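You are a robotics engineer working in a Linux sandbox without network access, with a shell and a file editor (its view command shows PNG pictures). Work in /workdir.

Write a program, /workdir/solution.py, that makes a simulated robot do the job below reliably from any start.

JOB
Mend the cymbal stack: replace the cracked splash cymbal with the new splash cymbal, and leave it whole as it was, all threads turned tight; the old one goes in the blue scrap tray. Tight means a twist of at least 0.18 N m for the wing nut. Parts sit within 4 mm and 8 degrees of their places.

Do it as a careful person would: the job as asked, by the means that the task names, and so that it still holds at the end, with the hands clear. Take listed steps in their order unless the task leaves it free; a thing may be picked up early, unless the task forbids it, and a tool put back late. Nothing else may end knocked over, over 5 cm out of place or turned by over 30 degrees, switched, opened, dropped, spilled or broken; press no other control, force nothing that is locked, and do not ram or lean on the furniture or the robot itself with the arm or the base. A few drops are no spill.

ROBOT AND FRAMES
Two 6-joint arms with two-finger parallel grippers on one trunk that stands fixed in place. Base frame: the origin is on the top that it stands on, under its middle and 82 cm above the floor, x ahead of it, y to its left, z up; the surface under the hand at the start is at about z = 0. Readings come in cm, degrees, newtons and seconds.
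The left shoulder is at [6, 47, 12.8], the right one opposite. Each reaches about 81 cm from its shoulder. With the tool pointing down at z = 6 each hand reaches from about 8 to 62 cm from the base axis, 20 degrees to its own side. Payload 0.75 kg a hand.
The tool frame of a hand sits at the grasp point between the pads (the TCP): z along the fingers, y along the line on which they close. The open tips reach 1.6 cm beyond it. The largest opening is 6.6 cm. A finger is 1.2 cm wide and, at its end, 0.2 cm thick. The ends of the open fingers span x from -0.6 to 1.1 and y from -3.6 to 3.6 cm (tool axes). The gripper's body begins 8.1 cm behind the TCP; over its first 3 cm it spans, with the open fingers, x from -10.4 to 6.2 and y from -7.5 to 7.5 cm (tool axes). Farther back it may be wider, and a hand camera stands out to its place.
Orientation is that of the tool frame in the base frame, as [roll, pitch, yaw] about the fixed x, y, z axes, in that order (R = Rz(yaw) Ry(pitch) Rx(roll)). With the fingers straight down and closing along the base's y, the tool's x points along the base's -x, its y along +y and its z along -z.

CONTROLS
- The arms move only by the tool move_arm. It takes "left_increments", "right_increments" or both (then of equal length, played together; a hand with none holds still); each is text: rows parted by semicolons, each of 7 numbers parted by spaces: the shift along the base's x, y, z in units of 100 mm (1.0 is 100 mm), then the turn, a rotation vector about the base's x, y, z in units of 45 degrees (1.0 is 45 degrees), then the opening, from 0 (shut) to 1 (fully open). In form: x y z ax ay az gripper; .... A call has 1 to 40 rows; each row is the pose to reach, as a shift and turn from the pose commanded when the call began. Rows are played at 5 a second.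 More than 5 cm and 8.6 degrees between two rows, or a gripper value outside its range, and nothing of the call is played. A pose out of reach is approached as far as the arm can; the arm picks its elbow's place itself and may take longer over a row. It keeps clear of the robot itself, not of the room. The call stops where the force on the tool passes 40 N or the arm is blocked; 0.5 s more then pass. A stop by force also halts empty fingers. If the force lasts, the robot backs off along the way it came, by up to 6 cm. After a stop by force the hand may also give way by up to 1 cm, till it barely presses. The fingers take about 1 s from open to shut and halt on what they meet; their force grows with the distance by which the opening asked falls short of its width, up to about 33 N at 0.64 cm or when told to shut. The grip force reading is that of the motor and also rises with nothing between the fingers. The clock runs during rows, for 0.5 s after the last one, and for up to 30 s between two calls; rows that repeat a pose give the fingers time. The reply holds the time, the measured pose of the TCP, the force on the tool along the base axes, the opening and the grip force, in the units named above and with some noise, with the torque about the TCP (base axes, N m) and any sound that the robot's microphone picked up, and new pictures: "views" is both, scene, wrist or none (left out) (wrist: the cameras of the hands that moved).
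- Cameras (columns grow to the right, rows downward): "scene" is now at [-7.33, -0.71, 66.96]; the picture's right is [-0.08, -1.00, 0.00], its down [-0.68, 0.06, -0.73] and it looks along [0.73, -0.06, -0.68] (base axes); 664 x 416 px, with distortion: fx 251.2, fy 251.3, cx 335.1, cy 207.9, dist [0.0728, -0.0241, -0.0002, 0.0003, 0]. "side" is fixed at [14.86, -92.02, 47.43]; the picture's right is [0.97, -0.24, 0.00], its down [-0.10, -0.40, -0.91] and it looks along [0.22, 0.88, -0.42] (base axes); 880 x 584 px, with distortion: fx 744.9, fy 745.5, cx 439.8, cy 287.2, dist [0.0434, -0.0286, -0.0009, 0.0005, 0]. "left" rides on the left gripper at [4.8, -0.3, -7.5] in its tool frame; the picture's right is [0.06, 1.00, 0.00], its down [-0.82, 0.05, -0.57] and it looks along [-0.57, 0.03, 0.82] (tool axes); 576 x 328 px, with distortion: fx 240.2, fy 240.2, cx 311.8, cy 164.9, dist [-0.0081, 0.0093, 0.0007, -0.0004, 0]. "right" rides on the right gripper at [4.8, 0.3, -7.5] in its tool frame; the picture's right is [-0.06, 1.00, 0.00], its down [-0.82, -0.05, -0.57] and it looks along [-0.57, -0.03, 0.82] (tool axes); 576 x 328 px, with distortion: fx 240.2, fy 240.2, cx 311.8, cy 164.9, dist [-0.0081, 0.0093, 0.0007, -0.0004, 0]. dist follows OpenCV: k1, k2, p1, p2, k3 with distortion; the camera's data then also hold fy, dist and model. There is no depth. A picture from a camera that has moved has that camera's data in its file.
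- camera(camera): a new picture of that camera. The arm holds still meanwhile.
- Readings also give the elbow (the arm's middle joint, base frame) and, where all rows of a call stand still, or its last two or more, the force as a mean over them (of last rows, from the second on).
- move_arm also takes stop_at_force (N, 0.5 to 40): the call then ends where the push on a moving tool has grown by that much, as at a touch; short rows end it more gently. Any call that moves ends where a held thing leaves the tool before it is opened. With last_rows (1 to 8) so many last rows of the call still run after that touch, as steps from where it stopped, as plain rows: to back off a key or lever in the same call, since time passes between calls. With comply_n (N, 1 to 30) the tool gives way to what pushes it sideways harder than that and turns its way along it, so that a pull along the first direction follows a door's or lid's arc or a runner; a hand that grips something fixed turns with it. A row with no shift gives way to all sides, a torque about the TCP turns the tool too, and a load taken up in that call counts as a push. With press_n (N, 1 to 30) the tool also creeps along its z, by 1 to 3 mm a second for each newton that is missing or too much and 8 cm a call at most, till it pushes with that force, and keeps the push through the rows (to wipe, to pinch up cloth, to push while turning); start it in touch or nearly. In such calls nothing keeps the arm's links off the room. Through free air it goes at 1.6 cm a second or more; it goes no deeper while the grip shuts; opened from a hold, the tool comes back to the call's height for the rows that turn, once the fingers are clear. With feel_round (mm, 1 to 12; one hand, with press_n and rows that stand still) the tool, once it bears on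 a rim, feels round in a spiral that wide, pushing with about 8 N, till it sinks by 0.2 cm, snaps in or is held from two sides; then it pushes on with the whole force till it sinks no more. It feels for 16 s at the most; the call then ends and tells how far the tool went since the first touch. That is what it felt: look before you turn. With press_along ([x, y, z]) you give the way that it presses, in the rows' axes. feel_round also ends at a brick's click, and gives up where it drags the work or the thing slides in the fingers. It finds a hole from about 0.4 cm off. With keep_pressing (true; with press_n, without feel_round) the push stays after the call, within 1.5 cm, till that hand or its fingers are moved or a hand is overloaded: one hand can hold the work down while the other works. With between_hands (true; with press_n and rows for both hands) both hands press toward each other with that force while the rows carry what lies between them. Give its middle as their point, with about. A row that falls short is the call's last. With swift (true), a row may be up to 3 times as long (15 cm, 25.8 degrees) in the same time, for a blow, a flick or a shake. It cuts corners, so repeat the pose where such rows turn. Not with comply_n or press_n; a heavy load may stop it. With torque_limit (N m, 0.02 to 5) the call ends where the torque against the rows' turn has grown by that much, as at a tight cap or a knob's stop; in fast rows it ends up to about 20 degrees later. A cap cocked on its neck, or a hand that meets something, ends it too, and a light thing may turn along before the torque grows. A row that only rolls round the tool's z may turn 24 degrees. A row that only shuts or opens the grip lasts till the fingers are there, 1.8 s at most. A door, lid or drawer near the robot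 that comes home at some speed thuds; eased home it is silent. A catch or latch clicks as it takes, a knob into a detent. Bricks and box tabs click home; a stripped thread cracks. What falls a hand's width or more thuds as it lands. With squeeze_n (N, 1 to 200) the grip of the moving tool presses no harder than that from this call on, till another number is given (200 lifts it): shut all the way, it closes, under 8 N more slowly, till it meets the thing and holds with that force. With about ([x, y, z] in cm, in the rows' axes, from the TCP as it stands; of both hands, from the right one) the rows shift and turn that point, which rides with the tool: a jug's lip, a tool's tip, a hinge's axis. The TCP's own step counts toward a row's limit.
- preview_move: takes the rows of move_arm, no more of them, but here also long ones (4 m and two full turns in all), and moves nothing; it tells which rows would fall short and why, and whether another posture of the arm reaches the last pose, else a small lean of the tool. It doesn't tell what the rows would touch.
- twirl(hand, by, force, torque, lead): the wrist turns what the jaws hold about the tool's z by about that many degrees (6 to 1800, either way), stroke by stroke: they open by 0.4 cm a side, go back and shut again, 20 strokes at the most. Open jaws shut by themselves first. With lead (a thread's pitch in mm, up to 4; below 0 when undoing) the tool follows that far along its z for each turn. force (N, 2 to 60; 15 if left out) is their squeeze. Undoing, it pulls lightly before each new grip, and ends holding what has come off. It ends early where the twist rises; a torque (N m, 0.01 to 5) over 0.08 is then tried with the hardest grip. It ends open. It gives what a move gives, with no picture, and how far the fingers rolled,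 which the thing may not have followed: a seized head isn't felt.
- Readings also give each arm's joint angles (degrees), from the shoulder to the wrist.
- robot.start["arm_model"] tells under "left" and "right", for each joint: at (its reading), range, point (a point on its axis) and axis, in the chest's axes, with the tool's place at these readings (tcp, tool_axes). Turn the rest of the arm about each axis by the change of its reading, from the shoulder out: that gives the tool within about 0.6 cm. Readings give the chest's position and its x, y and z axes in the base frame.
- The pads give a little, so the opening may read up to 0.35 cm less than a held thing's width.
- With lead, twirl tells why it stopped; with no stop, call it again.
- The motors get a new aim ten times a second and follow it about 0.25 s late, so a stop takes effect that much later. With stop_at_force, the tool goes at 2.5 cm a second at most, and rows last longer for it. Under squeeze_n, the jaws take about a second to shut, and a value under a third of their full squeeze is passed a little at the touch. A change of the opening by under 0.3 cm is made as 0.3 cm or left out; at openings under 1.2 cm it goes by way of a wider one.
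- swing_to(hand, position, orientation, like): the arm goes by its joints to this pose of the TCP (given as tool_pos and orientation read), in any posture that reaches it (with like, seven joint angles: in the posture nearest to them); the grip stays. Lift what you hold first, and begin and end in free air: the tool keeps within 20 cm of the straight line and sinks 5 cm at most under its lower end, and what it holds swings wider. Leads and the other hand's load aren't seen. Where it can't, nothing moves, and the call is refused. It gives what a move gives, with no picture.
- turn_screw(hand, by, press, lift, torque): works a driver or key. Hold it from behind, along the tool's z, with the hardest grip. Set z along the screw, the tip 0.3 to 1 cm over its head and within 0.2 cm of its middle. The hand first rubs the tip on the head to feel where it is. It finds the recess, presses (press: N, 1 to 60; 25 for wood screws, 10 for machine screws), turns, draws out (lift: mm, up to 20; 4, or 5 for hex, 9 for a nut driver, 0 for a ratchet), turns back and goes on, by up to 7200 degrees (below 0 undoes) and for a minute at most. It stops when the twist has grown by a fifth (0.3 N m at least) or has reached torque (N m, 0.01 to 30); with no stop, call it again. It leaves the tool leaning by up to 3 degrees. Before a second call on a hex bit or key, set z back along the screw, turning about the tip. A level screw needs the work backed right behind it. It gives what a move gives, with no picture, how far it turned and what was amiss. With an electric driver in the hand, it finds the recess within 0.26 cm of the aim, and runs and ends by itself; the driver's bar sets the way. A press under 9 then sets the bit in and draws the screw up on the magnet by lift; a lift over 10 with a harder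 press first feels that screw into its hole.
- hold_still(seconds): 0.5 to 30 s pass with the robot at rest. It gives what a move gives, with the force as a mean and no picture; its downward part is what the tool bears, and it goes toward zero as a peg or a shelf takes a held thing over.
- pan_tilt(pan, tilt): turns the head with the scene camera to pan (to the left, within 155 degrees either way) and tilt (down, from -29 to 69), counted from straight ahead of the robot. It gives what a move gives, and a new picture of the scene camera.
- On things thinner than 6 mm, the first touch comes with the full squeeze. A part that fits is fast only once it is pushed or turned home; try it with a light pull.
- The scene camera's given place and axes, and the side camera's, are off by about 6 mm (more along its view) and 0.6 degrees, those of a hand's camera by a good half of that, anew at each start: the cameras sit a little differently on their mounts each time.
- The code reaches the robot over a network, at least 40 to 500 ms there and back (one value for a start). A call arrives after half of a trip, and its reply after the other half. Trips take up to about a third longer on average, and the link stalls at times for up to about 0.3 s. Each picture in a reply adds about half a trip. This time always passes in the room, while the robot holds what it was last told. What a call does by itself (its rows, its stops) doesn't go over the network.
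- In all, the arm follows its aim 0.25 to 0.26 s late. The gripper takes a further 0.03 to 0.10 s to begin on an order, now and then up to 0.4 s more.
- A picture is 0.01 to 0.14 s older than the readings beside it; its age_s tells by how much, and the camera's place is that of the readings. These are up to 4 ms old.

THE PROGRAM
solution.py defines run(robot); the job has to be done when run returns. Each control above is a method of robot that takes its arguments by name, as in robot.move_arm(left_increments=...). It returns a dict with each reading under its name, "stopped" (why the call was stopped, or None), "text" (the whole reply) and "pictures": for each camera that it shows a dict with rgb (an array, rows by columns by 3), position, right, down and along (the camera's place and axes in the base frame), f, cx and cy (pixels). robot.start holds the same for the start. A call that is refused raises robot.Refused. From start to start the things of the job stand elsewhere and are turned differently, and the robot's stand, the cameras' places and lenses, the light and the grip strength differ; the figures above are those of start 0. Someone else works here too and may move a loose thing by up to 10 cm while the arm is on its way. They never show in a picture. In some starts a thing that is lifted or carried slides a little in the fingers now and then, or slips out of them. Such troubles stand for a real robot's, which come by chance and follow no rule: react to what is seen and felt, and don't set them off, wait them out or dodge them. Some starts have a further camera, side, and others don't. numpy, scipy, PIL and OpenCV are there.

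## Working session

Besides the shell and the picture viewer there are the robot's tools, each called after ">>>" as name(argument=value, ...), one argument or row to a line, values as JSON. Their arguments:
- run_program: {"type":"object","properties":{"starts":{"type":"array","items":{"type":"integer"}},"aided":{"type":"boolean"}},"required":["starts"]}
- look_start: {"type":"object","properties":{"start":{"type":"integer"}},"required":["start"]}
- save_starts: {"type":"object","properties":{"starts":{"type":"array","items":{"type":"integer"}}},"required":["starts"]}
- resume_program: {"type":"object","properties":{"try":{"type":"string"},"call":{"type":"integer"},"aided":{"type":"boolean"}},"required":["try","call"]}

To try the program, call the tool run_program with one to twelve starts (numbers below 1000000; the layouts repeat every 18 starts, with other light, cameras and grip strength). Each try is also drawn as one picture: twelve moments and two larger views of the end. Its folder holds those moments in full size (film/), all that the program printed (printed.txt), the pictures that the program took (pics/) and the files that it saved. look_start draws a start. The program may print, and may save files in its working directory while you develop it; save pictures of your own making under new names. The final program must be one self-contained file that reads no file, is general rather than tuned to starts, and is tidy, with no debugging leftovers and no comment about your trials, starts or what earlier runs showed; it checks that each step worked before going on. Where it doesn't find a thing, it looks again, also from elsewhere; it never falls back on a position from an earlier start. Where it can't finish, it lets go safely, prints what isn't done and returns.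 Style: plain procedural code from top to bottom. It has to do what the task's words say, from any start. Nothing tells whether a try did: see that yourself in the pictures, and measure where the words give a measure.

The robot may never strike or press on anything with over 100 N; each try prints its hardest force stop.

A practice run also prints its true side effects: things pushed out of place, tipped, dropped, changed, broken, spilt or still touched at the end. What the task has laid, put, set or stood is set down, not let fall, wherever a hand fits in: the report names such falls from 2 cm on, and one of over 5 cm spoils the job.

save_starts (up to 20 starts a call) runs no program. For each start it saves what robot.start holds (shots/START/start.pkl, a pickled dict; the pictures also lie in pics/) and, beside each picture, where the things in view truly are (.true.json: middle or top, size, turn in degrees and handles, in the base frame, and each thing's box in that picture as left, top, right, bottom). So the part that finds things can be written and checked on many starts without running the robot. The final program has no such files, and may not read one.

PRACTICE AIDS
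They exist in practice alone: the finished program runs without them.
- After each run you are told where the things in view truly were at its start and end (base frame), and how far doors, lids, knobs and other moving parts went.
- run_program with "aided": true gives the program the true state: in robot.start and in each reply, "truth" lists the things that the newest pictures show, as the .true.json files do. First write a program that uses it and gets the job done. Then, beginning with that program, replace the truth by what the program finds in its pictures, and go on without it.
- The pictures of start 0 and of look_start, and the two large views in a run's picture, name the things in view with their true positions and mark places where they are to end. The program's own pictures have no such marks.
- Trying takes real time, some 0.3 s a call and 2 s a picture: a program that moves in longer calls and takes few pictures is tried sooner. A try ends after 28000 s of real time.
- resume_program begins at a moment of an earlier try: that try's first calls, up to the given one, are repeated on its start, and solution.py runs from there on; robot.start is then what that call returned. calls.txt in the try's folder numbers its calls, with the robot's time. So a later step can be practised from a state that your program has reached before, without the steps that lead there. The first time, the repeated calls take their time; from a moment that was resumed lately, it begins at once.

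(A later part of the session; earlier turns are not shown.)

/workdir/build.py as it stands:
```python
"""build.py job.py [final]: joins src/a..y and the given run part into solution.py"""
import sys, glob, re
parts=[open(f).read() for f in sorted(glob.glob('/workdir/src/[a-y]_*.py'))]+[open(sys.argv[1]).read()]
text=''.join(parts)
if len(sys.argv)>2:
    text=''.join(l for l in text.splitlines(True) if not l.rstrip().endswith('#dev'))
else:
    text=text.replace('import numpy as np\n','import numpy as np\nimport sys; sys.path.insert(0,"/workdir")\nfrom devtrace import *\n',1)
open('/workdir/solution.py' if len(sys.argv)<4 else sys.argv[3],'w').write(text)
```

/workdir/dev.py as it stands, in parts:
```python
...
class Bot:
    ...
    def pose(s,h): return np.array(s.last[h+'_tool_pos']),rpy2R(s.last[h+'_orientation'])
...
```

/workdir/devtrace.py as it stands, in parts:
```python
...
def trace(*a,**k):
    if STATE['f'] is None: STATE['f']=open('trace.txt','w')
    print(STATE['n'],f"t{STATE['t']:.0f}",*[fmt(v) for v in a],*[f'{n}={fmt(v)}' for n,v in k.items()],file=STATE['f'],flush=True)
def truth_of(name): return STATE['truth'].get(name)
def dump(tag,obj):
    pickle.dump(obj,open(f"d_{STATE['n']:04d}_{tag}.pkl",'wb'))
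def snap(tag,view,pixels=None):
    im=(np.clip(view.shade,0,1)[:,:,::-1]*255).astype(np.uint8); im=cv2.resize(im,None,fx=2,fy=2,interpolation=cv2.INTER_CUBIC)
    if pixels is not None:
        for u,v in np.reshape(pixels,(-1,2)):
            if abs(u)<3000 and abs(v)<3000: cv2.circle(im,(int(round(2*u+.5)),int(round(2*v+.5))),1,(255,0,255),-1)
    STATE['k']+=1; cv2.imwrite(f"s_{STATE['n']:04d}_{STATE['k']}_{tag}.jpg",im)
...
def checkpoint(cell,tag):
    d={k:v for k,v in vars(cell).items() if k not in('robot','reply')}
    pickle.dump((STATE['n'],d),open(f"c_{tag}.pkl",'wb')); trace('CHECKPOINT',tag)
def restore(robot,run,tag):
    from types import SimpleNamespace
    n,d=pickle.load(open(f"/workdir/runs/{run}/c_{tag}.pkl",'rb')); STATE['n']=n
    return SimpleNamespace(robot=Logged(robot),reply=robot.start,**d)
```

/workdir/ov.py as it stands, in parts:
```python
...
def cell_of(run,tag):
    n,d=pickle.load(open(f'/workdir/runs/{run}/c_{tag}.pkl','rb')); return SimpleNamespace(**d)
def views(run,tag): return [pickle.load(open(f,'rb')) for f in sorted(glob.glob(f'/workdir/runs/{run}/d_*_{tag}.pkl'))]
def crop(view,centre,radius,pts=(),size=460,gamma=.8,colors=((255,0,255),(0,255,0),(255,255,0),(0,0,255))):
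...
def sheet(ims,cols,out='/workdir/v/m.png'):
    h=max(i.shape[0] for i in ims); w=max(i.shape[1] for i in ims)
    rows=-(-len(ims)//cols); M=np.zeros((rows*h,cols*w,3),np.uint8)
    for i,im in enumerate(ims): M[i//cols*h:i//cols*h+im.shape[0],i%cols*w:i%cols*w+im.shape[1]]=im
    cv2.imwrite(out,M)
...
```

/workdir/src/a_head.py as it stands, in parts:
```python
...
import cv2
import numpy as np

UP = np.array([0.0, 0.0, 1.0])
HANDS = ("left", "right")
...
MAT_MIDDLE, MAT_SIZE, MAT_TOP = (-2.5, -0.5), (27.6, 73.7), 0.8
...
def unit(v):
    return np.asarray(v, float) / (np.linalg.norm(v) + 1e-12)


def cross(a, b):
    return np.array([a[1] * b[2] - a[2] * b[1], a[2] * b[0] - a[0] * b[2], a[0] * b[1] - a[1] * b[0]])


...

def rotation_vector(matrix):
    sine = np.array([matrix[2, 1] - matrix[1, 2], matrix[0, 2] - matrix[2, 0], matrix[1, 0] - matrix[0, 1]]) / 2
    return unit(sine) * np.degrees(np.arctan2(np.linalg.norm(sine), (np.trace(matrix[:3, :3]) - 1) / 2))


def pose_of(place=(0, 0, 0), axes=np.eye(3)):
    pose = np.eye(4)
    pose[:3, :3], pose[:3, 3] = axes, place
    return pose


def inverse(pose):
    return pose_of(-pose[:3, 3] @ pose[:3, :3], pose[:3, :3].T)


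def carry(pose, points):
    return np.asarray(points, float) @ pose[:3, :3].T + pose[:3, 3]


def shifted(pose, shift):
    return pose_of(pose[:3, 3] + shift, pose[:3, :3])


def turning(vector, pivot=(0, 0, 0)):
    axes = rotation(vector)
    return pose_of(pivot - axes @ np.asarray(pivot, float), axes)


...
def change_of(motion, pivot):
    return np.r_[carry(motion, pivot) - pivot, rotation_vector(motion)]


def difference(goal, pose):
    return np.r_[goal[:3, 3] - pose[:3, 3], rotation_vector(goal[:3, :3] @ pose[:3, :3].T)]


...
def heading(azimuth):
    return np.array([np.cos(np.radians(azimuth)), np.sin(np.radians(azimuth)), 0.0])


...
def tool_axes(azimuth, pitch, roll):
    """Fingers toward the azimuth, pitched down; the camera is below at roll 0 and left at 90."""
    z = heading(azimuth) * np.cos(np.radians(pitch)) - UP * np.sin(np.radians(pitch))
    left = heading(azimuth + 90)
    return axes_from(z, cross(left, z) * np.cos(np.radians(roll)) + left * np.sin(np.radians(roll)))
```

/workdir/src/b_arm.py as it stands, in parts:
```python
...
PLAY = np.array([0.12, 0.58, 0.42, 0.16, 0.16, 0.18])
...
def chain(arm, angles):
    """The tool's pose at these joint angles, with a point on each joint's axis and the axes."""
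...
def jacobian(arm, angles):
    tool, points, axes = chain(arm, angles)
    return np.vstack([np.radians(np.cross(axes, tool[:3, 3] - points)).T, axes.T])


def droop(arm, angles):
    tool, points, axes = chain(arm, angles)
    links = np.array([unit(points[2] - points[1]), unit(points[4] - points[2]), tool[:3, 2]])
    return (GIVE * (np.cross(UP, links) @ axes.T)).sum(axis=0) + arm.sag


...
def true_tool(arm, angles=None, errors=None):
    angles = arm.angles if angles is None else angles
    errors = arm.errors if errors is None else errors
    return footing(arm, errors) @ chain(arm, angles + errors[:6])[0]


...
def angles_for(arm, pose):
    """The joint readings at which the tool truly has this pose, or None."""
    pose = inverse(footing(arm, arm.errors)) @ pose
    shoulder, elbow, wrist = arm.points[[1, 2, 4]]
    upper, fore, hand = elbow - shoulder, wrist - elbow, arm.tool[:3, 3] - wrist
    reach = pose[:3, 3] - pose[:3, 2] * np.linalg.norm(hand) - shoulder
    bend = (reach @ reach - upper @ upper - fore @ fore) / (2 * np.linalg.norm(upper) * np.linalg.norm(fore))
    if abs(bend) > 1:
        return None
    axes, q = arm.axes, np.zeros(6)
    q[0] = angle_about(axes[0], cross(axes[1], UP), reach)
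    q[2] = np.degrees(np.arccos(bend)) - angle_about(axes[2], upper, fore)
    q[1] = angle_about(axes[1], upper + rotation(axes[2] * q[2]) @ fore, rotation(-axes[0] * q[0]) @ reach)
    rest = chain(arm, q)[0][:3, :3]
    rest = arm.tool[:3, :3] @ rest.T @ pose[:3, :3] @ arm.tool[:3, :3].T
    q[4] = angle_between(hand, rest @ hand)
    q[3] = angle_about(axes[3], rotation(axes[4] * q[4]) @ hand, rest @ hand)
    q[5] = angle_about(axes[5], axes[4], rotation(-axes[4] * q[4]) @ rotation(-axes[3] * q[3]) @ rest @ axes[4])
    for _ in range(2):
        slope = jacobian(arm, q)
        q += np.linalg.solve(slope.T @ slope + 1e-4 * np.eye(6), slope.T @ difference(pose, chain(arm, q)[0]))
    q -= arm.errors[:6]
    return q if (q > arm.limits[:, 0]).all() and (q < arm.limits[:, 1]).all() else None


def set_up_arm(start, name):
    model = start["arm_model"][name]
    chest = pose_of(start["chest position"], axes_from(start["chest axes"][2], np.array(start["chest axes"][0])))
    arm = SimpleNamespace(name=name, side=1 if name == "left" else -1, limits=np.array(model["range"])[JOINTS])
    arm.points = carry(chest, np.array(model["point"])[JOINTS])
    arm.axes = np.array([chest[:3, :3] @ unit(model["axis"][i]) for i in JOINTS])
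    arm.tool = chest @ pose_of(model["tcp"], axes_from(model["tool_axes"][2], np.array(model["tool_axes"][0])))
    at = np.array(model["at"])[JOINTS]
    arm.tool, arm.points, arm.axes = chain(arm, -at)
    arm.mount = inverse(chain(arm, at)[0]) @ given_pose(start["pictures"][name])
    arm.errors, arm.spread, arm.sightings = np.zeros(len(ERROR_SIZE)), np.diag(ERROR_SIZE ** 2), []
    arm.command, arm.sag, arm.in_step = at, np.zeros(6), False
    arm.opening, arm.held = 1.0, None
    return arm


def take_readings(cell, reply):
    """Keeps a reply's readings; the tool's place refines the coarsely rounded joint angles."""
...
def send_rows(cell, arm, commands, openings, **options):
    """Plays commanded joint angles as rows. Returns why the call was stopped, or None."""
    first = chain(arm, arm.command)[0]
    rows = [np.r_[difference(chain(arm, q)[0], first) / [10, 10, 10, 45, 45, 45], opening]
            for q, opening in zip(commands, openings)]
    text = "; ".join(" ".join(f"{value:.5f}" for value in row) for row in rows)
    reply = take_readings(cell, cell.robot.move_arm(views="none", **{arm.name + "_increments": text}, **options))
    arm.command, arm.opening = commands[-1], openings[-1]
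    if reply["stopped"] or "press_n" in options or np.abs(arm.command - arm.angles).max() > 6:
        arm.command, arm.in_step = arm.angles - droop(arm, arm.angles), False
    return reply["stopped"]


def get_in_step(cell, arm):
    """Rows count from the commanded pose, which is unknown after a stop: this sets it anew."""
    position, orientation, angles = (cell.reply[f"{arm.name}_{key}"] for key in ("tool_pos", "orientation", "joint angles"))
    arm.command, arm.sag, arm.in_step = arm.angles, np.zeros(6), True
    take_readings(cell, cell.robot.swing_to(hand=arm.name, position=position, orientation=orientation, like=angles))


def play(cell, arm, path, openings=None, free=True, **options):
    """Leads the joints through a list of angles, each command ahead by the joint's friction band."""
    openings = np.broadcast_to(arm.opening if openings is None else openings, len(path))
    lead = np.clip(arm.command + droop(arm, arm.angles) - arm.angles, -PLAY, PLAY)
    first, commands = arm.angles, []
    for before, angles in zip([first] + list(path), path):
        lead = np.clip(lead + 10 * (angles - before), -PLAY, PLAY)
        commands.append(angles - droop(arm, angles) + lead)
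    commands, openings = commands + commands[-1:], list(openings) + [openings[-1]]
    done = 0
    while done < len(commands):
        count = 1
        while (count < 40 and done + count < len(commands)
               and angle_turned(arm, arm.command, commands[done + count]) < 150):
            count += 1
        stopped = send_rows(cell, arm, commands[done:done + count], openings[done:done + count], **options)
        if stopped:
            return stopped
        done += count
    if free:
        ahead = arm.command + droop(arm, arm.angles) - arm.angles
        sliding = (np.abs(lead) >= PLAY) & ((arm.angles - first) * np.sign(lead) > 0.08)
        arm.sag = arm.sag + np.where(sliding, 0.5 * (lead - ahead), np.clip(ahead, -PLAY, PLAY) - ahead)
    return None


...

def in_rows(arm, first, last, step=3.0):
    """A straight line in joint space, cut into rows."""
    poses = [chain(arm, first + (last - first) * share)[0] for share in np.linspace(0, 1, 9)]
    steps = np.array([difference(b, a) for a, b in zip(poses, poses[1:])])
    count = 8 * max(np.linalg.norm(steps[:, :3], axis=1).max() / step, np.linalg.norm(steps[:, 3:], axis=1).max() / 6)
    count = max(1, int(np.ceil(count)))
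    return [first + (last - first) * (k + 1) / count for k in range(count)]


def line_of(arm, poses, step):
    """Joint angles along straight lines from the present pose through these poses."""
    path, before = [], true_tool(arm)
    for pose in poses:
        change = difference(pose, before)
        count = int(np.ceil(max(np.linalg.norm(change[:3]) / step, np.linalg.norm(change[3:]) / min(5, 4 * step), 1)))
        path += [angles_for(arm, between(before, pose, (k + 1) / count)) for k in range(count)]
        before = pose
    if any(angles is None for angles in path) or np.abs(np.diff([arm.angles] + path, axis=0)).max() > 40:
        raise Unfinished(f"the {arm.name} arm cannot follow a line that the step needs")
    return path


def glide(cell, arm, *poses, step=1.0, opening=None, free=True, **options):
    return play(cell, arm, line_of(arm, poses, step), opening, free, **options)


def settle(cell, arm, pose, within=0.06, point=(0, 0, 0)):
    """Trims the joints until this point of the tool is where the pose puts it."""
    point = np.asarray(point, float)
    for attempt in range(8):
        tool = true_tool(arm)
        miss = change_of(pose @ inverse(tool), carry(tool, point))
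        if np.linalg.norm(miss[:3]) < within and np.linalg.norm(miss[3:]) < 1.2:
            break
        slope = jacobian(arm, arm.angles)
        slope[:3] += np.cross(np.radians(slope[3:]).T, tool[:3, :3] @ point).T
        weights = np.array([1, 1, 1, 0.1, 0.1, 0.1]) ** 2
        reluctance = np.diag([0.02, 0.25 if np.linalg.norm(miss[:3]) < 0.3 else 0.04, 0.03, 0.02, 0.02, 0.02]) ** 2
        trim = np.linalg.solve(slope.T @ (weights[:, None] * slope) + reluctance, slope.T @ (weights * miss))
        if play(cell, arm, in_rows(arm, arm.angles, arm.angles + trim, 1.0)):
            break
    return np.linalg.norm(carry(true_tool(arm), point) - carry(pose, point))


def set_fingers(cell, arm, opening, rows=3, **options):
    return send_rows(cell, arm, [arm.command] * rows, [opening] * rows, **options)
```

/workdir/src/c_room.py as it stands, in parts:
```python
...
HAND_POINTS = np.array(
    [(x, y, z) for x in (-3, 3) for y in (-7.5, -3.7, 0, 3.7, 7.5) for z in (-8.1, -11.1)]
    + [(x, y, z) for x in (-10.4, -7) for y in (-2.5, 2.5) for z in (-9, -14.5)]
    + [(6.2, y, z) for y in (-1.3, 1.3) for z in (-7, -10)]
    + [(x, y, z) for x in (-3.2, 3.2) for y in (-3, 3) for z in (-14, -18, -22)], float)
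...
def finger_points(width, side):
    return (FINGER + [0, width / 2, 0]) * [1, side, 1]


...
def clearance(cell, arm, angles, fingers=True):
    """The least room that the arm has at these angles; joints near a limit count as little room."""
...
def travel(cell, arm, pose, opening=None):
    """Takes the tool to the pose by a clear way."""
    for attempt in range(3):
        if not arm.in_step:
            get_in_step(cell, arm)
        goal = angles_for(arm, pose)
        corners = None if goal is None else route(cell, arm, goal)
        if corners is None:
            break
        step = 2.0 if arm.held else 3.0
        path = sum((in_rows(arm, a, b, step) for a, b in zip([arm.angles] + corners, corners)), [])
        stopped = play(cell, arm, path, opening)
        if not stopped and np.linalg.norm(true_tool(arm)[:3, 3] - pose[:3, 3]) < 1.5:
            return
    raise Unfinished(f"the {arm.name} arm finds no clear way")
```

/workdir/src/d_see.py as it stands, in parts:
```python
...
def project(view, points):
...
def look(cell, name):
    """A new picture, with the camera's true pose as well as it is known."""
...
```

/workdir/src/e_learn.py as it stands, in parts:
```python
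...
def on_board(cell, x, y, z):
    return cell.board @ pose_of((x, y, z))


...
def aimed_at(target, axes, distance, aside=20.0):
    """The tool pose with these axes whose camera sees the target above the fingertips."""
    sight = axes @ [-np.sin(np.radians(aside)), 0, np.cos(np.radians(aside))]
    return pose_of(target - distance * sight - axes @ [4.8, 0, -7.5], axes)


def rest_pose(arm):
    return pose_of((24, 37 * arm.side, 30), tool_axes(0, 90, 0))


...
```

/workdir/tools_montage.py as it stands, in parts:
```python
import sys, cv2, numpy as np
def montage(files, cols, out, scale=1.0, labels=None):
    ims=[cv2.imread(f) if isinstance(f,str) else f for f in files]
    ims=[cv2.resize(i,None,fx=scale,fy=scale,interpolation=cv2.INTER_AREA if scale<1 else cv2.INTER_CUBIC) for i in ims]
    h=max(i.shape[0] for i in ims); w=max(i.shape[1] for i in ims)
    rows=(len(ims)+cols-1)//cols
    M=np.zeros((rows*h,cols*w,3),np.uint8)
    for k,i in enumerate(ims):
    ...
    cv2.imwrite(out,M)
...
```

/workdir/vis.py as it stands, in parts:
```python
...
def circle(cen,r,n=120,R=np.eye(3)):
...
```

```bash
cd /workdir && python3 - <<'EOF'
p='/workdir/src/b_arm.py'; s=open(p).read()
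s=s.replace(").sum(axis=0) + arm.sag",").sum(axis=0)")
s=s.replace("arm.command, arm.sag, arm.in_step = at, np.zeros(6), False","arm.command, arm.in_step = at, False")
s=s.replace("arm.command, arm.sag, arm.in_step = arm.angles, np.zeros(6), True","arm.command, arm.in_step = arm.angles, True")
old=s[s.index("    if free:\n"):s.index("    return None\n\n\ndef angle_turned")]
s=s.replace(old,"")
s=s.replace("openings=None, free=True, **options","openings=None, **options").replace("opening=None, free=True, **options","opening=None, **options").replace("opening, free, **options","opening, **options")
s=s.replace("    first, commands = arm.angles, []\n    for before, angles in zip([first] + list(path), path):","    commands = []\n    for before, angles in zip([arm.angles] + list(path), path):")
s=s.replace("lead + 10 * (angles - before)","lead + 4 * (angles - before)")
old=s[s.index("def settle("):s.index("def set_fingers")]
s=s.replace(old,'''def settle(cell, arm, pose, within=(0.08, 0.08, 0.25), point=(0, 0, 0)):
    """Trims the joints until this point of the tool is within these distances of its place.

    The shoulder and the elbow move in jerks, so they are left alone where the others can do it.
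    """
    point, allowed = np.asarray(point, float), np.r_[within, 1.2, 1.2, 1.2]
    for attempt in range(12):
        tool = true_tool(arm)
        miss = change_of(pose @ inverse(tool), carry(tool, point)) / allowed
        if np.abs(miss).max() < 1:
            return True
        slope = jacobian(arm, arm.angles)
        slope[:3] += np.cross(np.radians(slope[3:]).T, tool[:3, :3] @ point).T
        for used in ([1, 0, 0, 1, 1, 1], [1, 0, 1, 1, 1, 1], [1, 1, 0, 1, 1, 1], [1, 1, 1, 1, 1, 1]):
            effect = slope * used / allowed[:, None]
            trim = np.linalg.solve(effect.T @ effect + 0.2 * np.eye(6), effect.T @ miss)
            if np.abs(miss - effect @ trim).max() < 0.65:
                break
        ahead = arm.command + droop(arm, arm.angles) - arm.angles
        slack = np.sign(trim) * np.maximum(0, 0.9 * PLAY - np.sign(trim) * ahead)
        change = np.where(np.abs(trim) > 0.04, slack + 0.75 * trim, 0)
        shares = np.linspace(0, 1, 4 + int(np.abs(change).max()))[1:]
        if send_rows(cell, arm, [arm.command + change * share for share in [*shares, 1]], arm.opening):
            break
    trace("settle failed", miss)  #dev
    return False


def roll(cell, arm, angle, step=15.0, **options):
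    """Turns the last joint alone, clockwise as seen from behind the hand."""
    count = int(np.ceil(abs(angle) / (step if arm.in_step else min(step, 8))))
    turns = [[0, 0, 0, 0, 0, angle * min(k + 1, count) / count] for k in range(count + 1)]
    return send_rows(cell, arm, arm.command + np.array(turns), arm.opening, **options)


''')
old=s[s.index("    first = chain(arm, arm.command)[0]\n"):s.index("    text = \"; \".join")]
s=s.replace(old,'''    first, openings = chain(arm, arm.command)[0], np.broadcast_to(openings, len(commands))
    rows, turn = [], np.zeros(3)
    for angles, opening in zip(commands, openings):
        change = difference(chain(arm, angles)[0], first)
        turn = min(change[3:], change[3:] - 360 * unit(change[3:]), key=lambda v: np.linalg.norm(v - turn))
        rows.append(np.r_[change[:3] / 10, turn / 45, opening])
''')
s=s.replace("def set_fingers(cell, arm, opening, rows=3, **options):\n    return send_rows(cell, arm, [arm.command] * rows, [opening] * rows, **options)","def set_fingers(cell, arm, opening, rows=2, **options):\n    return send_rows(cell, arm, [arm.command] * rows, opening, **options)")
open(p,'w').write(s)
p='/workdir/src/a_head.py'; s=open(p).read()
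old=s[s.index("def rotation_vector"):s.index("def pose_of")]
s=s.replace(old,'''def rotation_vector(matrix):
    return Rotation.from_matrix(matrix[:3, :3]).as_rotvec(degrees=True)


''').replace("import numpy as np\n","import numpy as np\nfrom scipy.spatial.transform import Rotation\n")
open(p,'w').write(s)
EOF
python3 - <<'EOF'
import timeit,numpy as np
from scipy.spatial.transform import Rotation
m=Rotation.random().as_matrix()
print(timeit.timeit(lambda:Rotation.from_matrix(m).as_rotvec(degrees=True),number=2000)/2000)
EOF
cat > x3.py <<'EOF'


def upright_tool(cell, height, yaw):
    return pose_of(on_board(cell, 0, 0, height)[:3, 3], tool_axes(yaw, 90, 0))

def run(robot):
    cell=restore(robot,'011_start4','stroke11'); take_readings(cell,robot.start)
    arm=cell.arms['right']
    def rep(tag):
        r=cell.reply; trace(tag,'pos',carry(inverse(cell.board),true_tool(arm)[:3,3]),'z',true_tool(arm)[:2,2]*57,'q6',arm.angles[5],'w',arm.width,'F',arm.force,'T',r['right_ft_torque'][2])
    h=13.1+.75
    for k in range(12,36):
        set_fingers(cell,arm,1.0); roll(cell,arm,180,20)
        settle(cell,arm,upright_tool(cell,h,0),(.12,.12,.25))
        v=look(cell,'right'); dump('nut',v)
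        set_fingers(cell,arm,0.0,squeeze_n=20); z0=true_tool(arm)[2,3]
        roll(cell,arm,-180); z1=true_tool(arm)[2,3]
        checkpoint(cell,f'stroke{k}')
        tool=true_tool(arm); c=arm.command
        glide(cell,arm,shifted(tool,UP*.6),step=.2); z2=true_tool(arm)[2,3]; rep(f'{k} {z1-z0:.2f} {z2-z1:.2f}')
        if z2-z1>.4: 
            glide(cell,arm,shifted(tool,UP*1.5),step=.2); rep('more'); v=look(cell,'right'); dump('pull',v)
            break
        h+=.0625
        send_rows(cell,arm,[c],0)
EOF
python3 build.py x3.py
```

```text
4.487787200014281e-05
```

>>> resume_program(
  try="runs/011_start4",
  call=215,
)

```text
start 4: the program ran to its end; ended at 527 s after 10 calls; force stops 0; side effects: cy nut is still touched; picture: runs/012_start4/film.png
truly, at the start (base frame, cm): new splash cymbal middle [29.3, 26.0, 5.4], turned -90.0 degrees; bell cymbal middle [28.3, 0.0, 10.0], turned -90.0 degrees; wing nut middle [28.3, 0.0, 12.4], turned -90.0 degrees; cracked splash cymbal middle [28.3, 0.0, 7.2], turned -90.0 degrees; scrap top [25.8, -25.0, 1.2], turned -90.0 degrees; cymbal stand middle [28.3, 0.0, 6.9], turned -90.0 degrees; cymbal leaflet middle [52.8, 3.2, 13.3], turned -92.0 degrees; cymbal board middle [25.8, -0.5, 3.8], turned -90.0 degrees; blue scrap tray middle [25.8, -25.0, 2.2], turned -90.0 degrees
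truly, at the end (base frame, cm): new splash cymbal middle [29.3, 26.0, 5.4], turned -90.0 degrees; bell cymbal middle [28.3, 0.0, 10.0], turned -89.0 degrees; wing nut middle [28.4, 0.1, 14.6], turned 91.0 degrees; cracked splash cymbal middle [28.3, 0.0, 7.2], turned -90.0 degrees; scrap top [25.8, -25.0, 1.2], turned -90.0 degrees; cymbal stand middle [28.3, 0.0, 6.9], turned -90.0 degrees; cymbal board middle [25.8, -0.5, 3.8], turned -90.0 degrees; cymbal leaflet middle [52.8, 3.2, 13.3], turned -92.0 degrees; blue scrap tray middle [25.8, -25.0, 2.2], turned -90.0 degrees
```

```bash
cd /workdir && cut -c1-200 runs/012_start4/trace.txt; cat > /tmp/t.py <<'EOF'
import sys; sys.path.insert(0,'/workdir')
from ov import *
c=cell_of('011_start4','learnt'); B=c.board
vs=views('012_start4','nut'); ps=views('012_start4','pull')
sheet([crop(v,carry(B,(0,0,13)),4,[],size=500) for v in vs+ps],2)
EOF
python3 /tmp/t.py
```

```text
222 t524 CHECKPOINT stroke12
223 t525 12 0.02 0.49 pos [ 0.02 -0.05 14.5 ] z [-0.37 -0.29] q6 -118.20 w 5.11 F [-3.  -5.8 -3.6] T -0.02
224 t527 more pos [ 0.04  0.02 15.47] z [-0.23 -0.02] q6 -118.20 w 5.11 F [ -5.2 -10.8  -3.8] T 0.00
```

View /workdir/v/m.png

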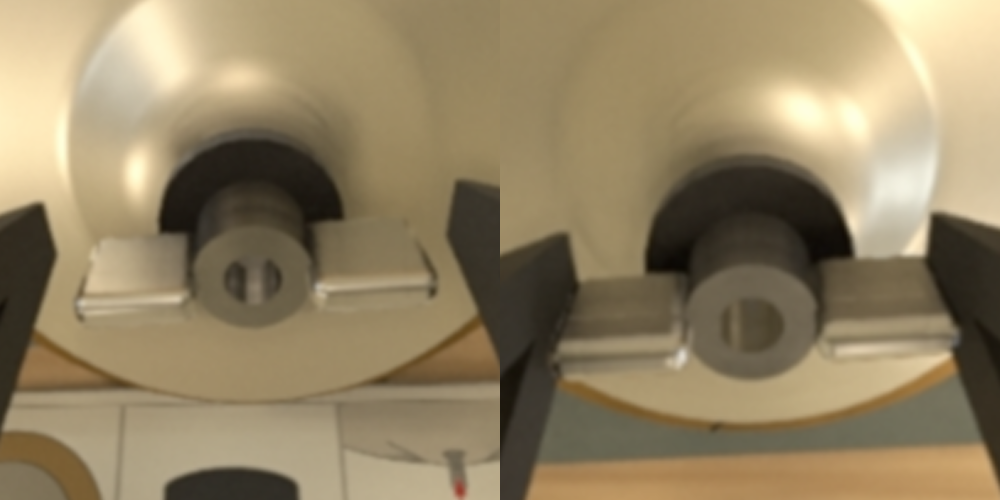

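```bash
cd /workdir
cat > xs.py <<'EOF'


def upright_tool(cell, height, yaw):
    return pose_of(on_board(cell, 0, 0, height)[:3, 3], tool_axes(yaw, 90, 0))

def pinch_in_part(part, azimuth, roll, depth=2.2):
    axes = tool_axes(azimuth, -part.slope, roll)
    return pose_of(-part.radius * heading(azimuth) + axes[:, 2] * (depth - 1.6), axes)

def tipped(pose, part, azimuth, tilt):
    pivot = carry(pose, 1.5 * heading(azimuth) + UP * (part.height - 0.15))
    return turning(heading(azimuth + 90) * tilt, pivot) @ pose

def rep(cell,arm,tag):
    r=cell.reply; trace(tag,'pos',carry(inverse(cell.board),true_tool(arm)[:3,3]),'z',true_tool(arm)[:3,2],'w',arm.width,r[arm.name+'_gripper_force'],'F',arm.force)
def pics(cell,tag,*names):
    for n in names:
        v=look(cell,n); dump(tag+'_'+n,v); snap(tag,v)
def truth(cell,name):
    t=truth_of(name); trace('TRUTH',name,t and {k:t[k] for k in t if k in('centre','tilt','yaw','size')})
EOF
cat xs.py > x3.py; cat >> x3.py <<'EOF'
def run(robot):
    cell=restore(robot,'012_start4','stroke12'); take_readings(cell,robot.start)
    arm=cell.arms['right']; left=cell.arms['left']
    tool=true_tool(arm); drop=tool[2,3]-11.8
    glide(cell,arm,shifted(tool,UP*2.0),step=.3); glide(cell,arm,shifted(tool,UP*4.0)); pics(cell,'nutheld','right')
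    place=pose_of(on_board(cell,-13.5,-7,MAT_TOP+drop)[:3,3],tool_axes(90,90,0))
    trace(angles_for(arm,place),clearance(cell,arm,angles_for(arm,place),False))
    travel(cell,arm,shifted(place,UP*4)); glide(cell,arm,shifted(place,UP*.5)); settle(cell,arm,shifted(place,UP*.5),(.2,.2,.2))
    glide(cell,arm,shifted(place,UP*-.2),step=.2); rep(cell,arm,'down'); set_fingers(cell,arm,1.0); glide(cell,arm,shifted(place,UP*5)); pics(cell,'nutparked','right')
    for ax in ((60,80,0),(90,40,-90)):
        travel(cell,arm,aimed_at(on_board(cell,0,0,11.5)[:3,3],tool_axes(*ax),14,25)); pics(cell,'rod','right')
    travel(cell,arm,rest_pose(arm)); pics(cell,'rod','scene')
    checkpoint(cell,'nutoff')
    bell=cell.parts['bell cymbal']
    for az in (-100,-90,-80,-70,-60,-50):
        for roll in (90,-90):
            g=tipped(bell.pose,bell,az,20)@pinch_in_part(bell,az,roll)
            qs=[angles_for(left,p) for p in (g,g@pose_of((0,0,-4)))]
            trace(az,roll,qs[0],[None if q is None else round(clearance(cell,left,q,False),2) for q in qs])
EOF
python3 build.py x3.py
```

```text
(no output)
```

>>> resume_program(
  try="runs/012_start4",
  call=222,
)

```text
start 4: the program crashed; ended at 542 s after 11 calls; force stops 0; side effects: none; picture: runs/013_start4/film.png
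truly, at the start (base frame, cm): new splash cymbal middle [29.3, 26.0, 5.4], turned -90.0 degrees; bell cymbal middle [28.3, 0.0, 10.0], turned -90.0 degrees; wing nut middle [28.3, 0.0, 12.4], turned -90.0 degrees; cracked splash cymbal middle [28.3, 0.0, 7.2], turned -90.0 degrees; scrap top [25.8, -25.0, 1.2], turned -90.0 degrees; cymbal stand middle [28.3, 0.0, 6.9], turned -90.0 degrees; cymbal leaflet middle [52.8, 3.2, 13.3], turned -92.0 degrees; cymbal board middle [25.8, -0.5, 3.8], turned -90.0 degrees; blue scrap tray middle [25.8, -25.0, 2.2], turned -90.0 degrees
truly, at the end (base frame, cm): new splash cymbal middle [29.3, 26.0, 5.4], turned -90.0 degrees; thick felt middle [28.4, 0.1, 9.6], turned -89.0 degrees; bell cymbal middle [28.4, 0.1, 10.0], turned -89.0 degrees; wing nut middle [14.9, -7.1, 2.2], turned 1.0 degrees; cracked splash cymbal middle [28.4, 0.1, 7.2], turned -89.0 degrees; scrap top [25.8, -25.0, 1.2], turned -90.0 degrees; cymbal stand middle [28.3, 0.0, 6.9], turned -90.0 degrees; cymbal board middle [25.8, -0.5, 3.8], turned -90.0 degrees; cymbal leaflet middle [52.8, 3.2, 13.3], turned -92.0 degrees; blue scrap tray middle [25.8, -25.0, 2.2], turned -90.0 degrees
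Traceback (most recent call last):
  File "solution.py", line 875, in run
    travel(cell,arm,aimed_at(on_board(cell,0,0,11.5)[:3,3],tool_axes(*ax),14,25)); pics(cell,'rod','right')
    ~~~~~~^^^^^^^^^^^^^^^^^^^^^^^^^^^^^^^^^^^^^^^^^^^^^^^^^^^^^^^^^^^^^^^^^^^^^^^
  File "solution.py", line 466, in travel
    raise Unfinished(f"the {arm.name} arm finds no clear way")
<run_path>.Unfinished: the right arm finds no clear way
```

```bash
cd /workdir && python3 - <<'EOF'
s=open('x3.py').read()
s=s.replace("((60,80,0),(90,40,-90))","((60,70,-60),(90,40,-90))")
open('x3.py','w').write(s)
EOF
python3 build.py x3.py
```

```text
(no output)
```

>>> resume_program(
  try="runs/012_start4",
  call=222,
  aided=true,
)

```text
start 4: the program crashed; ended at 539 s after 10 calls; force stops 0; side effects: none; picture: runs/014_start4/film.png
truly, at the start (base frame, cm): new splash cymbal middle [29.3, 26.0, 5.4], turned -90.0 degrees; bell cymbal middle [28.3, 0.0, 10.0], turned -90.0 degrees; wing nut middle [28.3, 0.0, 12.4], turned -90.0 degrees; cracked splash cymbal middle [28.3, 0.0, 7.2], turned -90.0 degrees; scrap top [25.8, -25.0, 1.2], turned -90.0 degrees; cymbal stand middle [28.3, 0.0, 6.9], turned -90.0 degrees; cymbal leaflet middle [52.8, 3.2, 13.3], turned -92.0 degrees; cymbal board middle [25.8, -0.5, 3.8], turned -90.0 degrees; blue scrap tray middle [25.8, -25.0, 2.2], turned -90.0 degrees
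truly, at the end (base frame, cm): new splash cymbal middle [29.3, 26.0, 5.4], turned -90.0 degrees; bell cymbal middle [28.4, 0.1, 10.0], turned -89.0 degrees; wing nut middle [14.9, -7.1, 2.2], turned 1.0 degrees; cracked splash cymbal middle [28.4, 0.1, 7.2], turned -89.0 degrees; scrap top [25.8, -25.0, 1.2], turned -90.0 degrees; cymbal board middle [25.8, -0.5, 3.8], turned -90.0 degrees; cymbal stand middle [28.3, 0.0, 6.9], turned -90.0 degrees; blue scrap tray middle [25.8, -25.0, 2.2], turned -90.0 degrees; cymbal leaflet middle [52.8, 3.2, 13.3], turned -92.0 degrees
Traceback (most recent call last):
  File "solution.py", line 875, in run
    travel(cell,arm,aimed_at(on_board(cell,0,0,11.5)[:3,3],tool_axes(*ax),14,25)); pics(cell,'rod','right')
    ~~~~~~^^^^^^^^^^^^^^^^^^^^^^^^^^^^^^^^^^^^^^^^^^^^^^^^^^^^^^^^^^^^^^^^^^^^^^^
  File "solution.py", line 463, in travel
    stopped = play(cell, arm, path, opening)
  File "solution.py", line 261, in play
    stopped = send_rows(cell, arm, commands[done:done + count], openings[done:done + count], **options)
  File "solution.py", line 232, in send_rows
    reply = take_readings(cell, cell.robot.move_arm(views="none", **{arm.name + "_increments": text}, **options))
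                                ~~~~~~~~~~~~~~~~~~~^^^^^^^^^^^^^^^^^^^^^^^^^^^^^^^^^^^^^^^^^^^^^^^^^^^^^^^^^^^^^
  File "/workdir/devtrace.py", line 38, in call
    r=getattr(s._r,name)(**kw); s._dump(name,kw,r); return r
Refused: row 28 steps farther than a row can; nothing moved
```

```bash
cd /workdir && python3 - <<'EOF'
p='/workdir/src/b_arm.py'; s=open(p).read()
old=s[s.index("def play("):s.index("def in_rows")]
s=s.replace(old,'''def play(cell, arm, path, opening=None, **options):
    """Leads the joints through a list of angles, each command ahead by the joint's friction band."""
    lead = np.clip(arm.command + droop(arm, arm.angles) - arm.angles, -PLAY, PLAY)
    commands = [arm.command]
    for before, angles in zip([arm.angles] + list(path), path):
        lead = np.clip(lead + 4 * (angles - before), -PLAY, PLAY)
        commands += in_rows(arm, commands[-1], angles - droop(arm, angles) + lead, 4.5, 7.0)
    commands = commands[1:] + commands[-1:]
    while commands:
        count = 1
        while count < min(40, len(commands)) and angle_turned(arm, arm.command, commands[count]) < 110:
            count += 1
        stopped = send_rows(cell, arm, commands[:count], arm.opening if opening is None else opening, **options)
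        if stopped:
            return stopped
        commands = commands[count:]
    return None


def angle_turned(arm, first, last):
    return np.linalg.norm(difference(chain(arm, last)[0], chain(arm, first)[0])[3:])


''')
old=s[s.index("def in_rows("):s.index("def line_of")]
s=s.replace(old,'''def in_rows(arm, first, last, step=3.0, turn=6.0):
    """A straight line in joint space, cut into rows."""
    parts = 1 + int(np.abs(last - first).max() / 15)
    poses = [chain(arm, angles)[0] for angles in np.linspace(first, last, parts + 1)]
    steps = np.linalg.norm([difference(b, a).reshape(2, 3) for a, b in zip(poses, poses[1:])], axis=2)
    return list(np.linspace(first, last, 2 + int(parts * (steps / [step, turn]).max()))[1:])


''')
open(p,'w').write(s)
EOF
python3 build.py x3.py
```

```text
(no output)
```

>>> resume_program(
  try="runs/012_start4",
  call=222,
  aided=true,
)

```text
start 4: the program crashed; ended at 549 s after 12 calls; force stops 0; side effects: none; picture: runs/015_start4/film.png
truly, at the start (base frame, cm): new splash cymbal middle [29.3, 26.0, 5.4], turned -90.0 degrees; bell cymbal middle [28.3, 0.0, 10.0], turned -90.0 degrees; wing nut middle [28.3, 0.0, 12.4], turned -90.0 degrees; cracked splash cymbal middle [28.3, 0.0, 7.2], turned -90.0 degrees; scrap top [25.8, -25.0, 1.2], turned -90.0 degrees; cymbal stand middle [28.3, 0.0, 6.9], turned -90.0 degrees; cymbal leaflet middle [52.8, 3.2, 13.3], turned -92.0 degrees; cymbal board middle [25.8, -0.5, 3.8], turned -90.0 degrees; blue scrap tray middle [25.8, -25.0, 2.2], turned -90.0 degrees
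truly, at the end (base frame, cm): new splash cymbal middle [29.3, 26.0, 5.4], turned -90.0 degrees; thick felt middle [28.4, 0.1, 9.6], turned -89.0 degrees; bell cymbal middle [28.4, 0.1, 10.0], turned -89.0 degrees; wing nut middle [14.9, -7.1, 2.2], turned 1.0 degrees; cracked splash cymbal middle [28.4, 0.1, 7.2], turned -89.0 degrees; scrap top [25.8, -25.0, 1.2], turned -90.0 degrees; cymbal stand middle [28.3, 0.0, 6.9], turned -90.0 degrees; cymbal board middle [25.8, -0.5, 3.8], turned -90.0 degrees; cymbal leaflet middle [52.8, 3.2, 13.3], turned -92.0 degrees; blue scrap tray middle [25.8, -25.0, 2.2], turned -90.0 degrees
Traceback (most recent call last):
  File "solution.py", line 871, in run
    travel(cell,arm,aimed_at(on_board(cell,0,0,11.5)[:3,3],tool_axes(*ax),14,25)); pics(cell,'rod','right')
    ~~~~~~^^^^^^^^^^^^^^^^^^^^^^^^^^^^^^^^^^^^^^^^^^^^^^^^^^^^^^^^^^^^^^^^^^^^^^^
  File "solution.py", line 462, in travel
    raise Unfinished(f"the {arm.name} arm finds no clear way")
<run_path>.Unfinished: the right arm finds no clear way
```

```bash
cd /workdir && python3 - <<'EOF'
p='/workdir/src/c_room.py'; s=open(p).read()
s=s.replace("""        if corners is None:
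            break
""","""        if corners is None:
            trace("no route", arm.angles, goal, clearance(cell, arm, arm.angles), goal is not None and clearance(cell, arm, goal))  #dev
            break
""")
open(p,'w').write(s)
s=open('x3.py').read()
s=s.replace("((60,70,-60),(90,40,-90))","(((60,70,-60),15,25),((90,40,-90),16,10))").replace("tool_axes(*ax),14,25","tool_axes(*ax[0]),*ax[1:]")
open('x3.py','w').write(s)
EOF
python3 build.py x3.py
```

```text
(no output)
```

>>> resume_program(
  try="runs/012_start4",
  call=222,
  aided=true,
)

```text
start 4: the program ran to its end; ended at 556 s after 16 calls; force stops 0; side effects: none; picture: runs/016_start4/film.png
truly, at the start (base frame, cm): new splash cymbal middle [29.3, 26.0, 5.4], turned -90.0 degrees; bell cymbal middle [28.3, 0.0, 10.0], turned -90.0 degrees; wing nut middle [28.3, 0.0, 12.4], turned -90.0 degrees; cracked splash cymbal middle [28.3, 0.0, 7.2], turned -90.0 degrees; scrap top [25.8, -25.0, 1.2], turned -90.0 degrees; cymbal stand middle [28.3, 0.0, 6.9], turned -90.0 degrees; cymbal leaflet middle [52.8, 3.2, 13.3], turned -92.0 degrees; cymbal board middle [25.8, -0.5, 3.8], turned -90.0 degrees; blue scrap tray middle [25.8, -25.0, 2.2], turned -90.0 degrees
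truly, at the end (base frame, cm): new splash cymbal middle [29.3, 26.0, 5.4], turned -90.0 degrees; bell cymbal middle [28.4, 0.1, 10.0], turned -89.0 degrees; wing nut middle [14.9, -7.1, 2.2], turned 1.0 degrees; cracked splash cymbal middle [28.4, 0.1, 7.2], turned -89.0 degrees; scrap top [25.8, -25.0, 1.2], turned -90.0 degrees; blue scrap tray middle [25.8, -25.0, 2.2], turned -90.0 degrees
```

```bash
cd /workdir && cut -c1-200 runs/016_start4/trace.txt; python3 tools_montage.py v/m.png 2 0.7 runs/016_start4/s_*{nutheld,nutparked}.jpg $(ls runs/016_start4/s_*rod.jpg | head -2)
```

```text
225 t527 [ 75.38  18.14 104.09   4.86  57.84 -15.59] 0.25
228 t535 down pos [-13.48  -7.13   3.01] z [ 0.  0. -1.] w 5.11 17.80 F [-1.8 -5.6  8.1]
238 t556 CHECKPOINT nutoff
238 t556 -100 90 [ 38.17  20.81 121.89 108.22  67.41 127.35] [np.float64(-0.27), np.float64(-0.13)]
238 t556 -100 -90 [ 38.15  20.85 121.85 108.12  67.47 -52.61] [np.float64(-0.27), np.float64(-0.13)]
238 t556 -90 90 [ 42.86  16.35 130.24 123.78  61.48 119.34] [np.float64(-0.27), np.float64(-0.13)]
238 t556 -90 -90 [ 42.83  16.39 130.2  123.66  61.54 -60.6 ] [np.float64(-0.27), np.float64(-0.13)]
238 t556 -80 90 [ 49.88  12.99 136.41 143.29  56.88 109.74] [np.float64(-0.26), np.float64(-0.12)]
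238 t556 -80 -90 [ 49.84  13.02 136.39 143.13  56.93 -70.19] [np.float64(-0.26), np.float64(-0.12)]
238 t556 -70 90 [ 59.    11.1  139.81 166.39  54.2   98.51] [np.float64(-0.26), np.float64(-0.12)]
238 t556 -70 -90 [ 58.95  11.12 139.8  166.22  54.23 -81.4 ] [np.float64(-0.26), np.float64(-0.12)]
238 t556 -60 90 [  69.05   11.    139.97 -168.85   54.04   86.48] [np.float64(0.07), np.float64(0.8)]
238 t556 -60 -90 [  69.     11.01  139.98 -169.03   54.05  -93.42] [np.float64(0.07), np.float64(0.8)]
238 t556 -50 90 [  78.33   12.7   136.87 -145.44   56.46   75.08] [np.float64(0.25), np.float64(0.73)]
238 t556 -50 -90 [  78.28   12.7   136.9  -145.61   56.44 -104.82] [np.float64(0.25), np.float64(0.73)]
```

View /workdir/v/m.png

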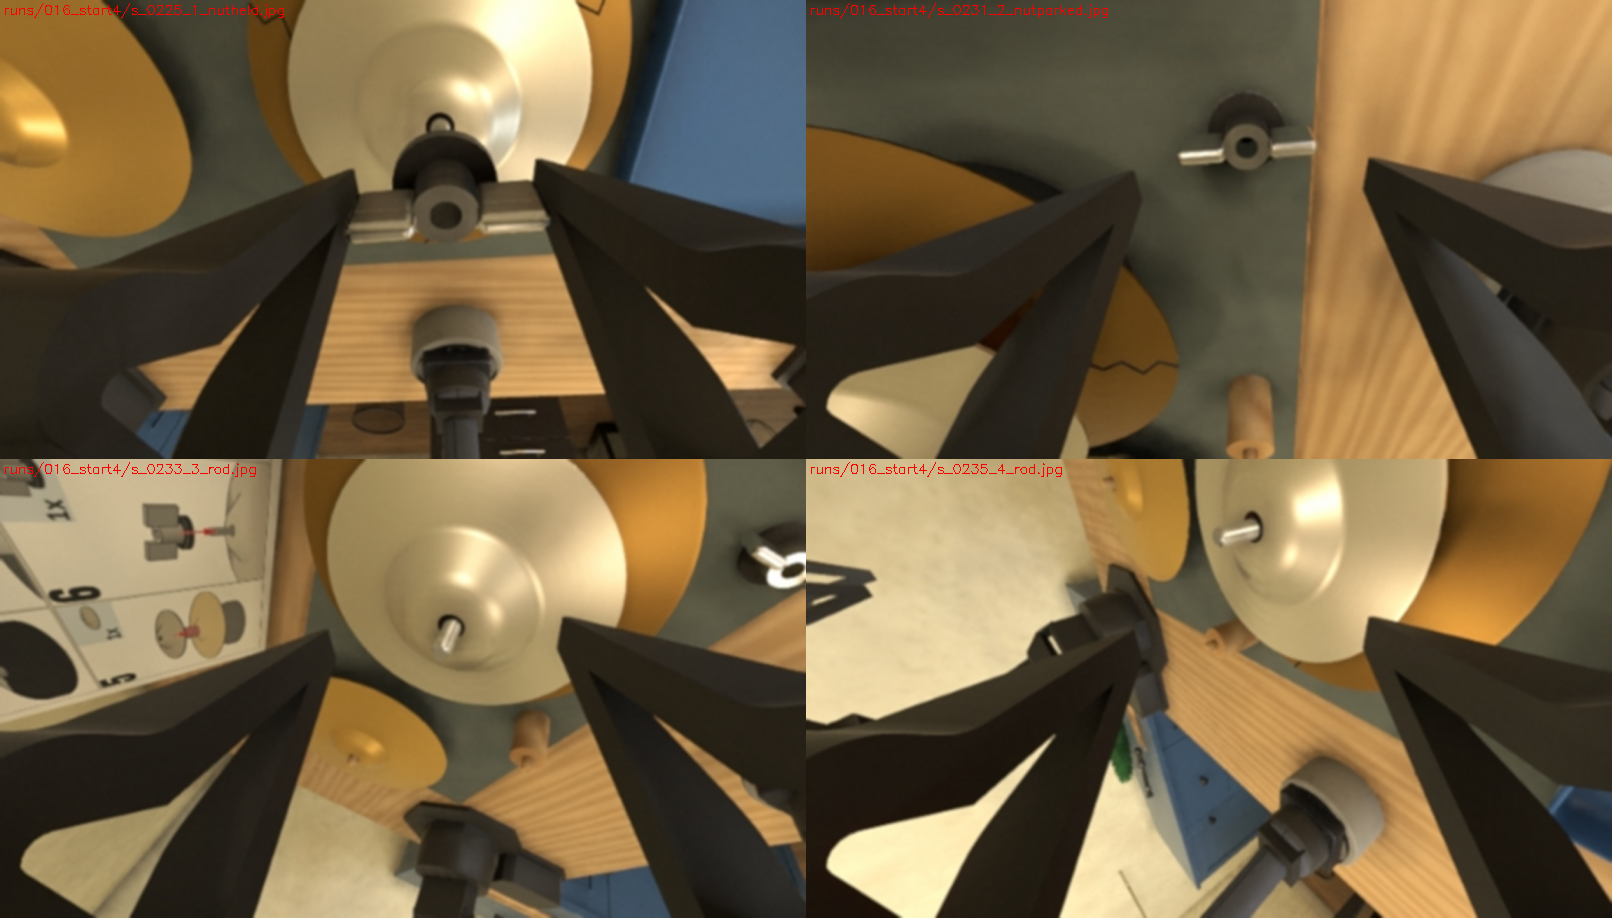

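```bash
cd /workdir && cat xs.py > x3.py; cat >> x3.py <<'EOF'
def run(robot):
    cell=restore(robot,'016_start4','nutoff'); take_readings(cell,robot.start)
    arm=cell.arms['right']; left=cell.arms['left']
    travel(cell,left,pose_of((30,0,24),tool_axes(-45,20,0)))
    for r in (0,90,180,45):
        travel(cell,left,pose_of((30,0,24),tool_axes(-45,20,r)))
        if r==0:
            t=carry(true_tool(left),(0,0,-8))
            travel(cell,arm,aimed_at(t,tool_axes(45,15,-90),30,30))
        v=look(cell,'right'); v.tool=true_tool(left); v.width=left.width; dump('hand',v)
        v=look(cell,'scene'); v.tool=true_tool(left); v.width=left.width; dump('hands',v)
EOF
python3 build.py x3.py
```

```text
(no output)
```

>>> resume_program(
  try="runs/016_start4",
  call=238,
)

```text
start 4: the program ran to its end; ended at 584 s after 16 calls; force stops 0; side effects: none; picture: runs/017_start4/film.png
truly, at the start (base frame, cm): new splash cymbal middle [29.3, 26.0, 5.4], turned -90.0 degrees; bell cymbal middle [28.3, 0.0, 10.0], turned -90.0 degrees; wing nut middle [28.3, 0.0, 12.4], turned -90.0 degrees; cracked splash cymbal middle [28.3, 0.0, 7.2], turned -90.0 degrees; scrap top [25.8, -25.0, 1.2], turned -90.0 degrees; cymbal stand middle [28.3, 0.0, 6.9], turned -90.0 degrees; cymbal leaflet middle [52.8, 3.2, 13.3], turned -92.0 degrees; cymbal board middle [25.8, -0.5, 3.8], turned -90.0 degrees; blue scrap tray middle [25.8, -25.0, 2.2], turned -90.0 degrees
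truly, at the end (base frame, cm): new splash cymbal middle [29.3, 26.0, 5.4], turned -90.0 degrees; bell cymbal middle [28.4, 0.1, 10.0], turned -89.0 degrees; wing nut middle [14.9, -7.1, 2.2], turned 1.0 degrees; cracked splash cymbal middle [28.4, 0.1, 7.2], turned -89.0 degrees; scrap top [25.8, -25.0, 1.2], turned -90.0 degrees; cymbal stand middle [28.3, 0.0, 6.9], turned -90.0 degrees; cymbal board middle [25.8, -0.5, 3.8], turned -90.0 degrees; cymbal leaflet middle [52.8, 3.2, 13.3], turned -92.0 degrees; blue scrap tray middle [25.8, -25.0, 2.2], turned -90.0 degrees
```

```bash
cd /workdir && cat > /tmp/t.py <<'EOF'
import sys; sys.path.insert(0,'/workdir')
from ov import *
ims=[]
for v in views('017_start4','hand'):
    im=crop(v,carry(v.tool,(0,0,-9)),15,[],size=800,gamma=.5)
    c=project(v,carry(v.tool,(0,0,-9))); r=15*v.focal[0]/carry(inverse(v.pose),carry(v.tool,(0,0,-9)))[2]; k=800/2/r
    for P,col in((HAND_POINTS,(255,0,255)),(np.vstack([finger_points(v.width,s) for s in(1,-1)]),(0,255,0))):
        for u in (project(v,carry(v.tool,P))-c)*k+400: cv2.circle(im,(int(u[0]),int(u[1])),3,col,-1)
    ims.append(im); print(carry(inverse(v.tool),v.pose[:3,3]))
sheet(ims,2)
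EOF
python3 /tmp/t.py
```

```text
[-11.18 -24.87   3.86]
[-24.73  11.37   3.91]
[11.64 24.82  3.83]
[-25.3   -9.44   4.27]
```

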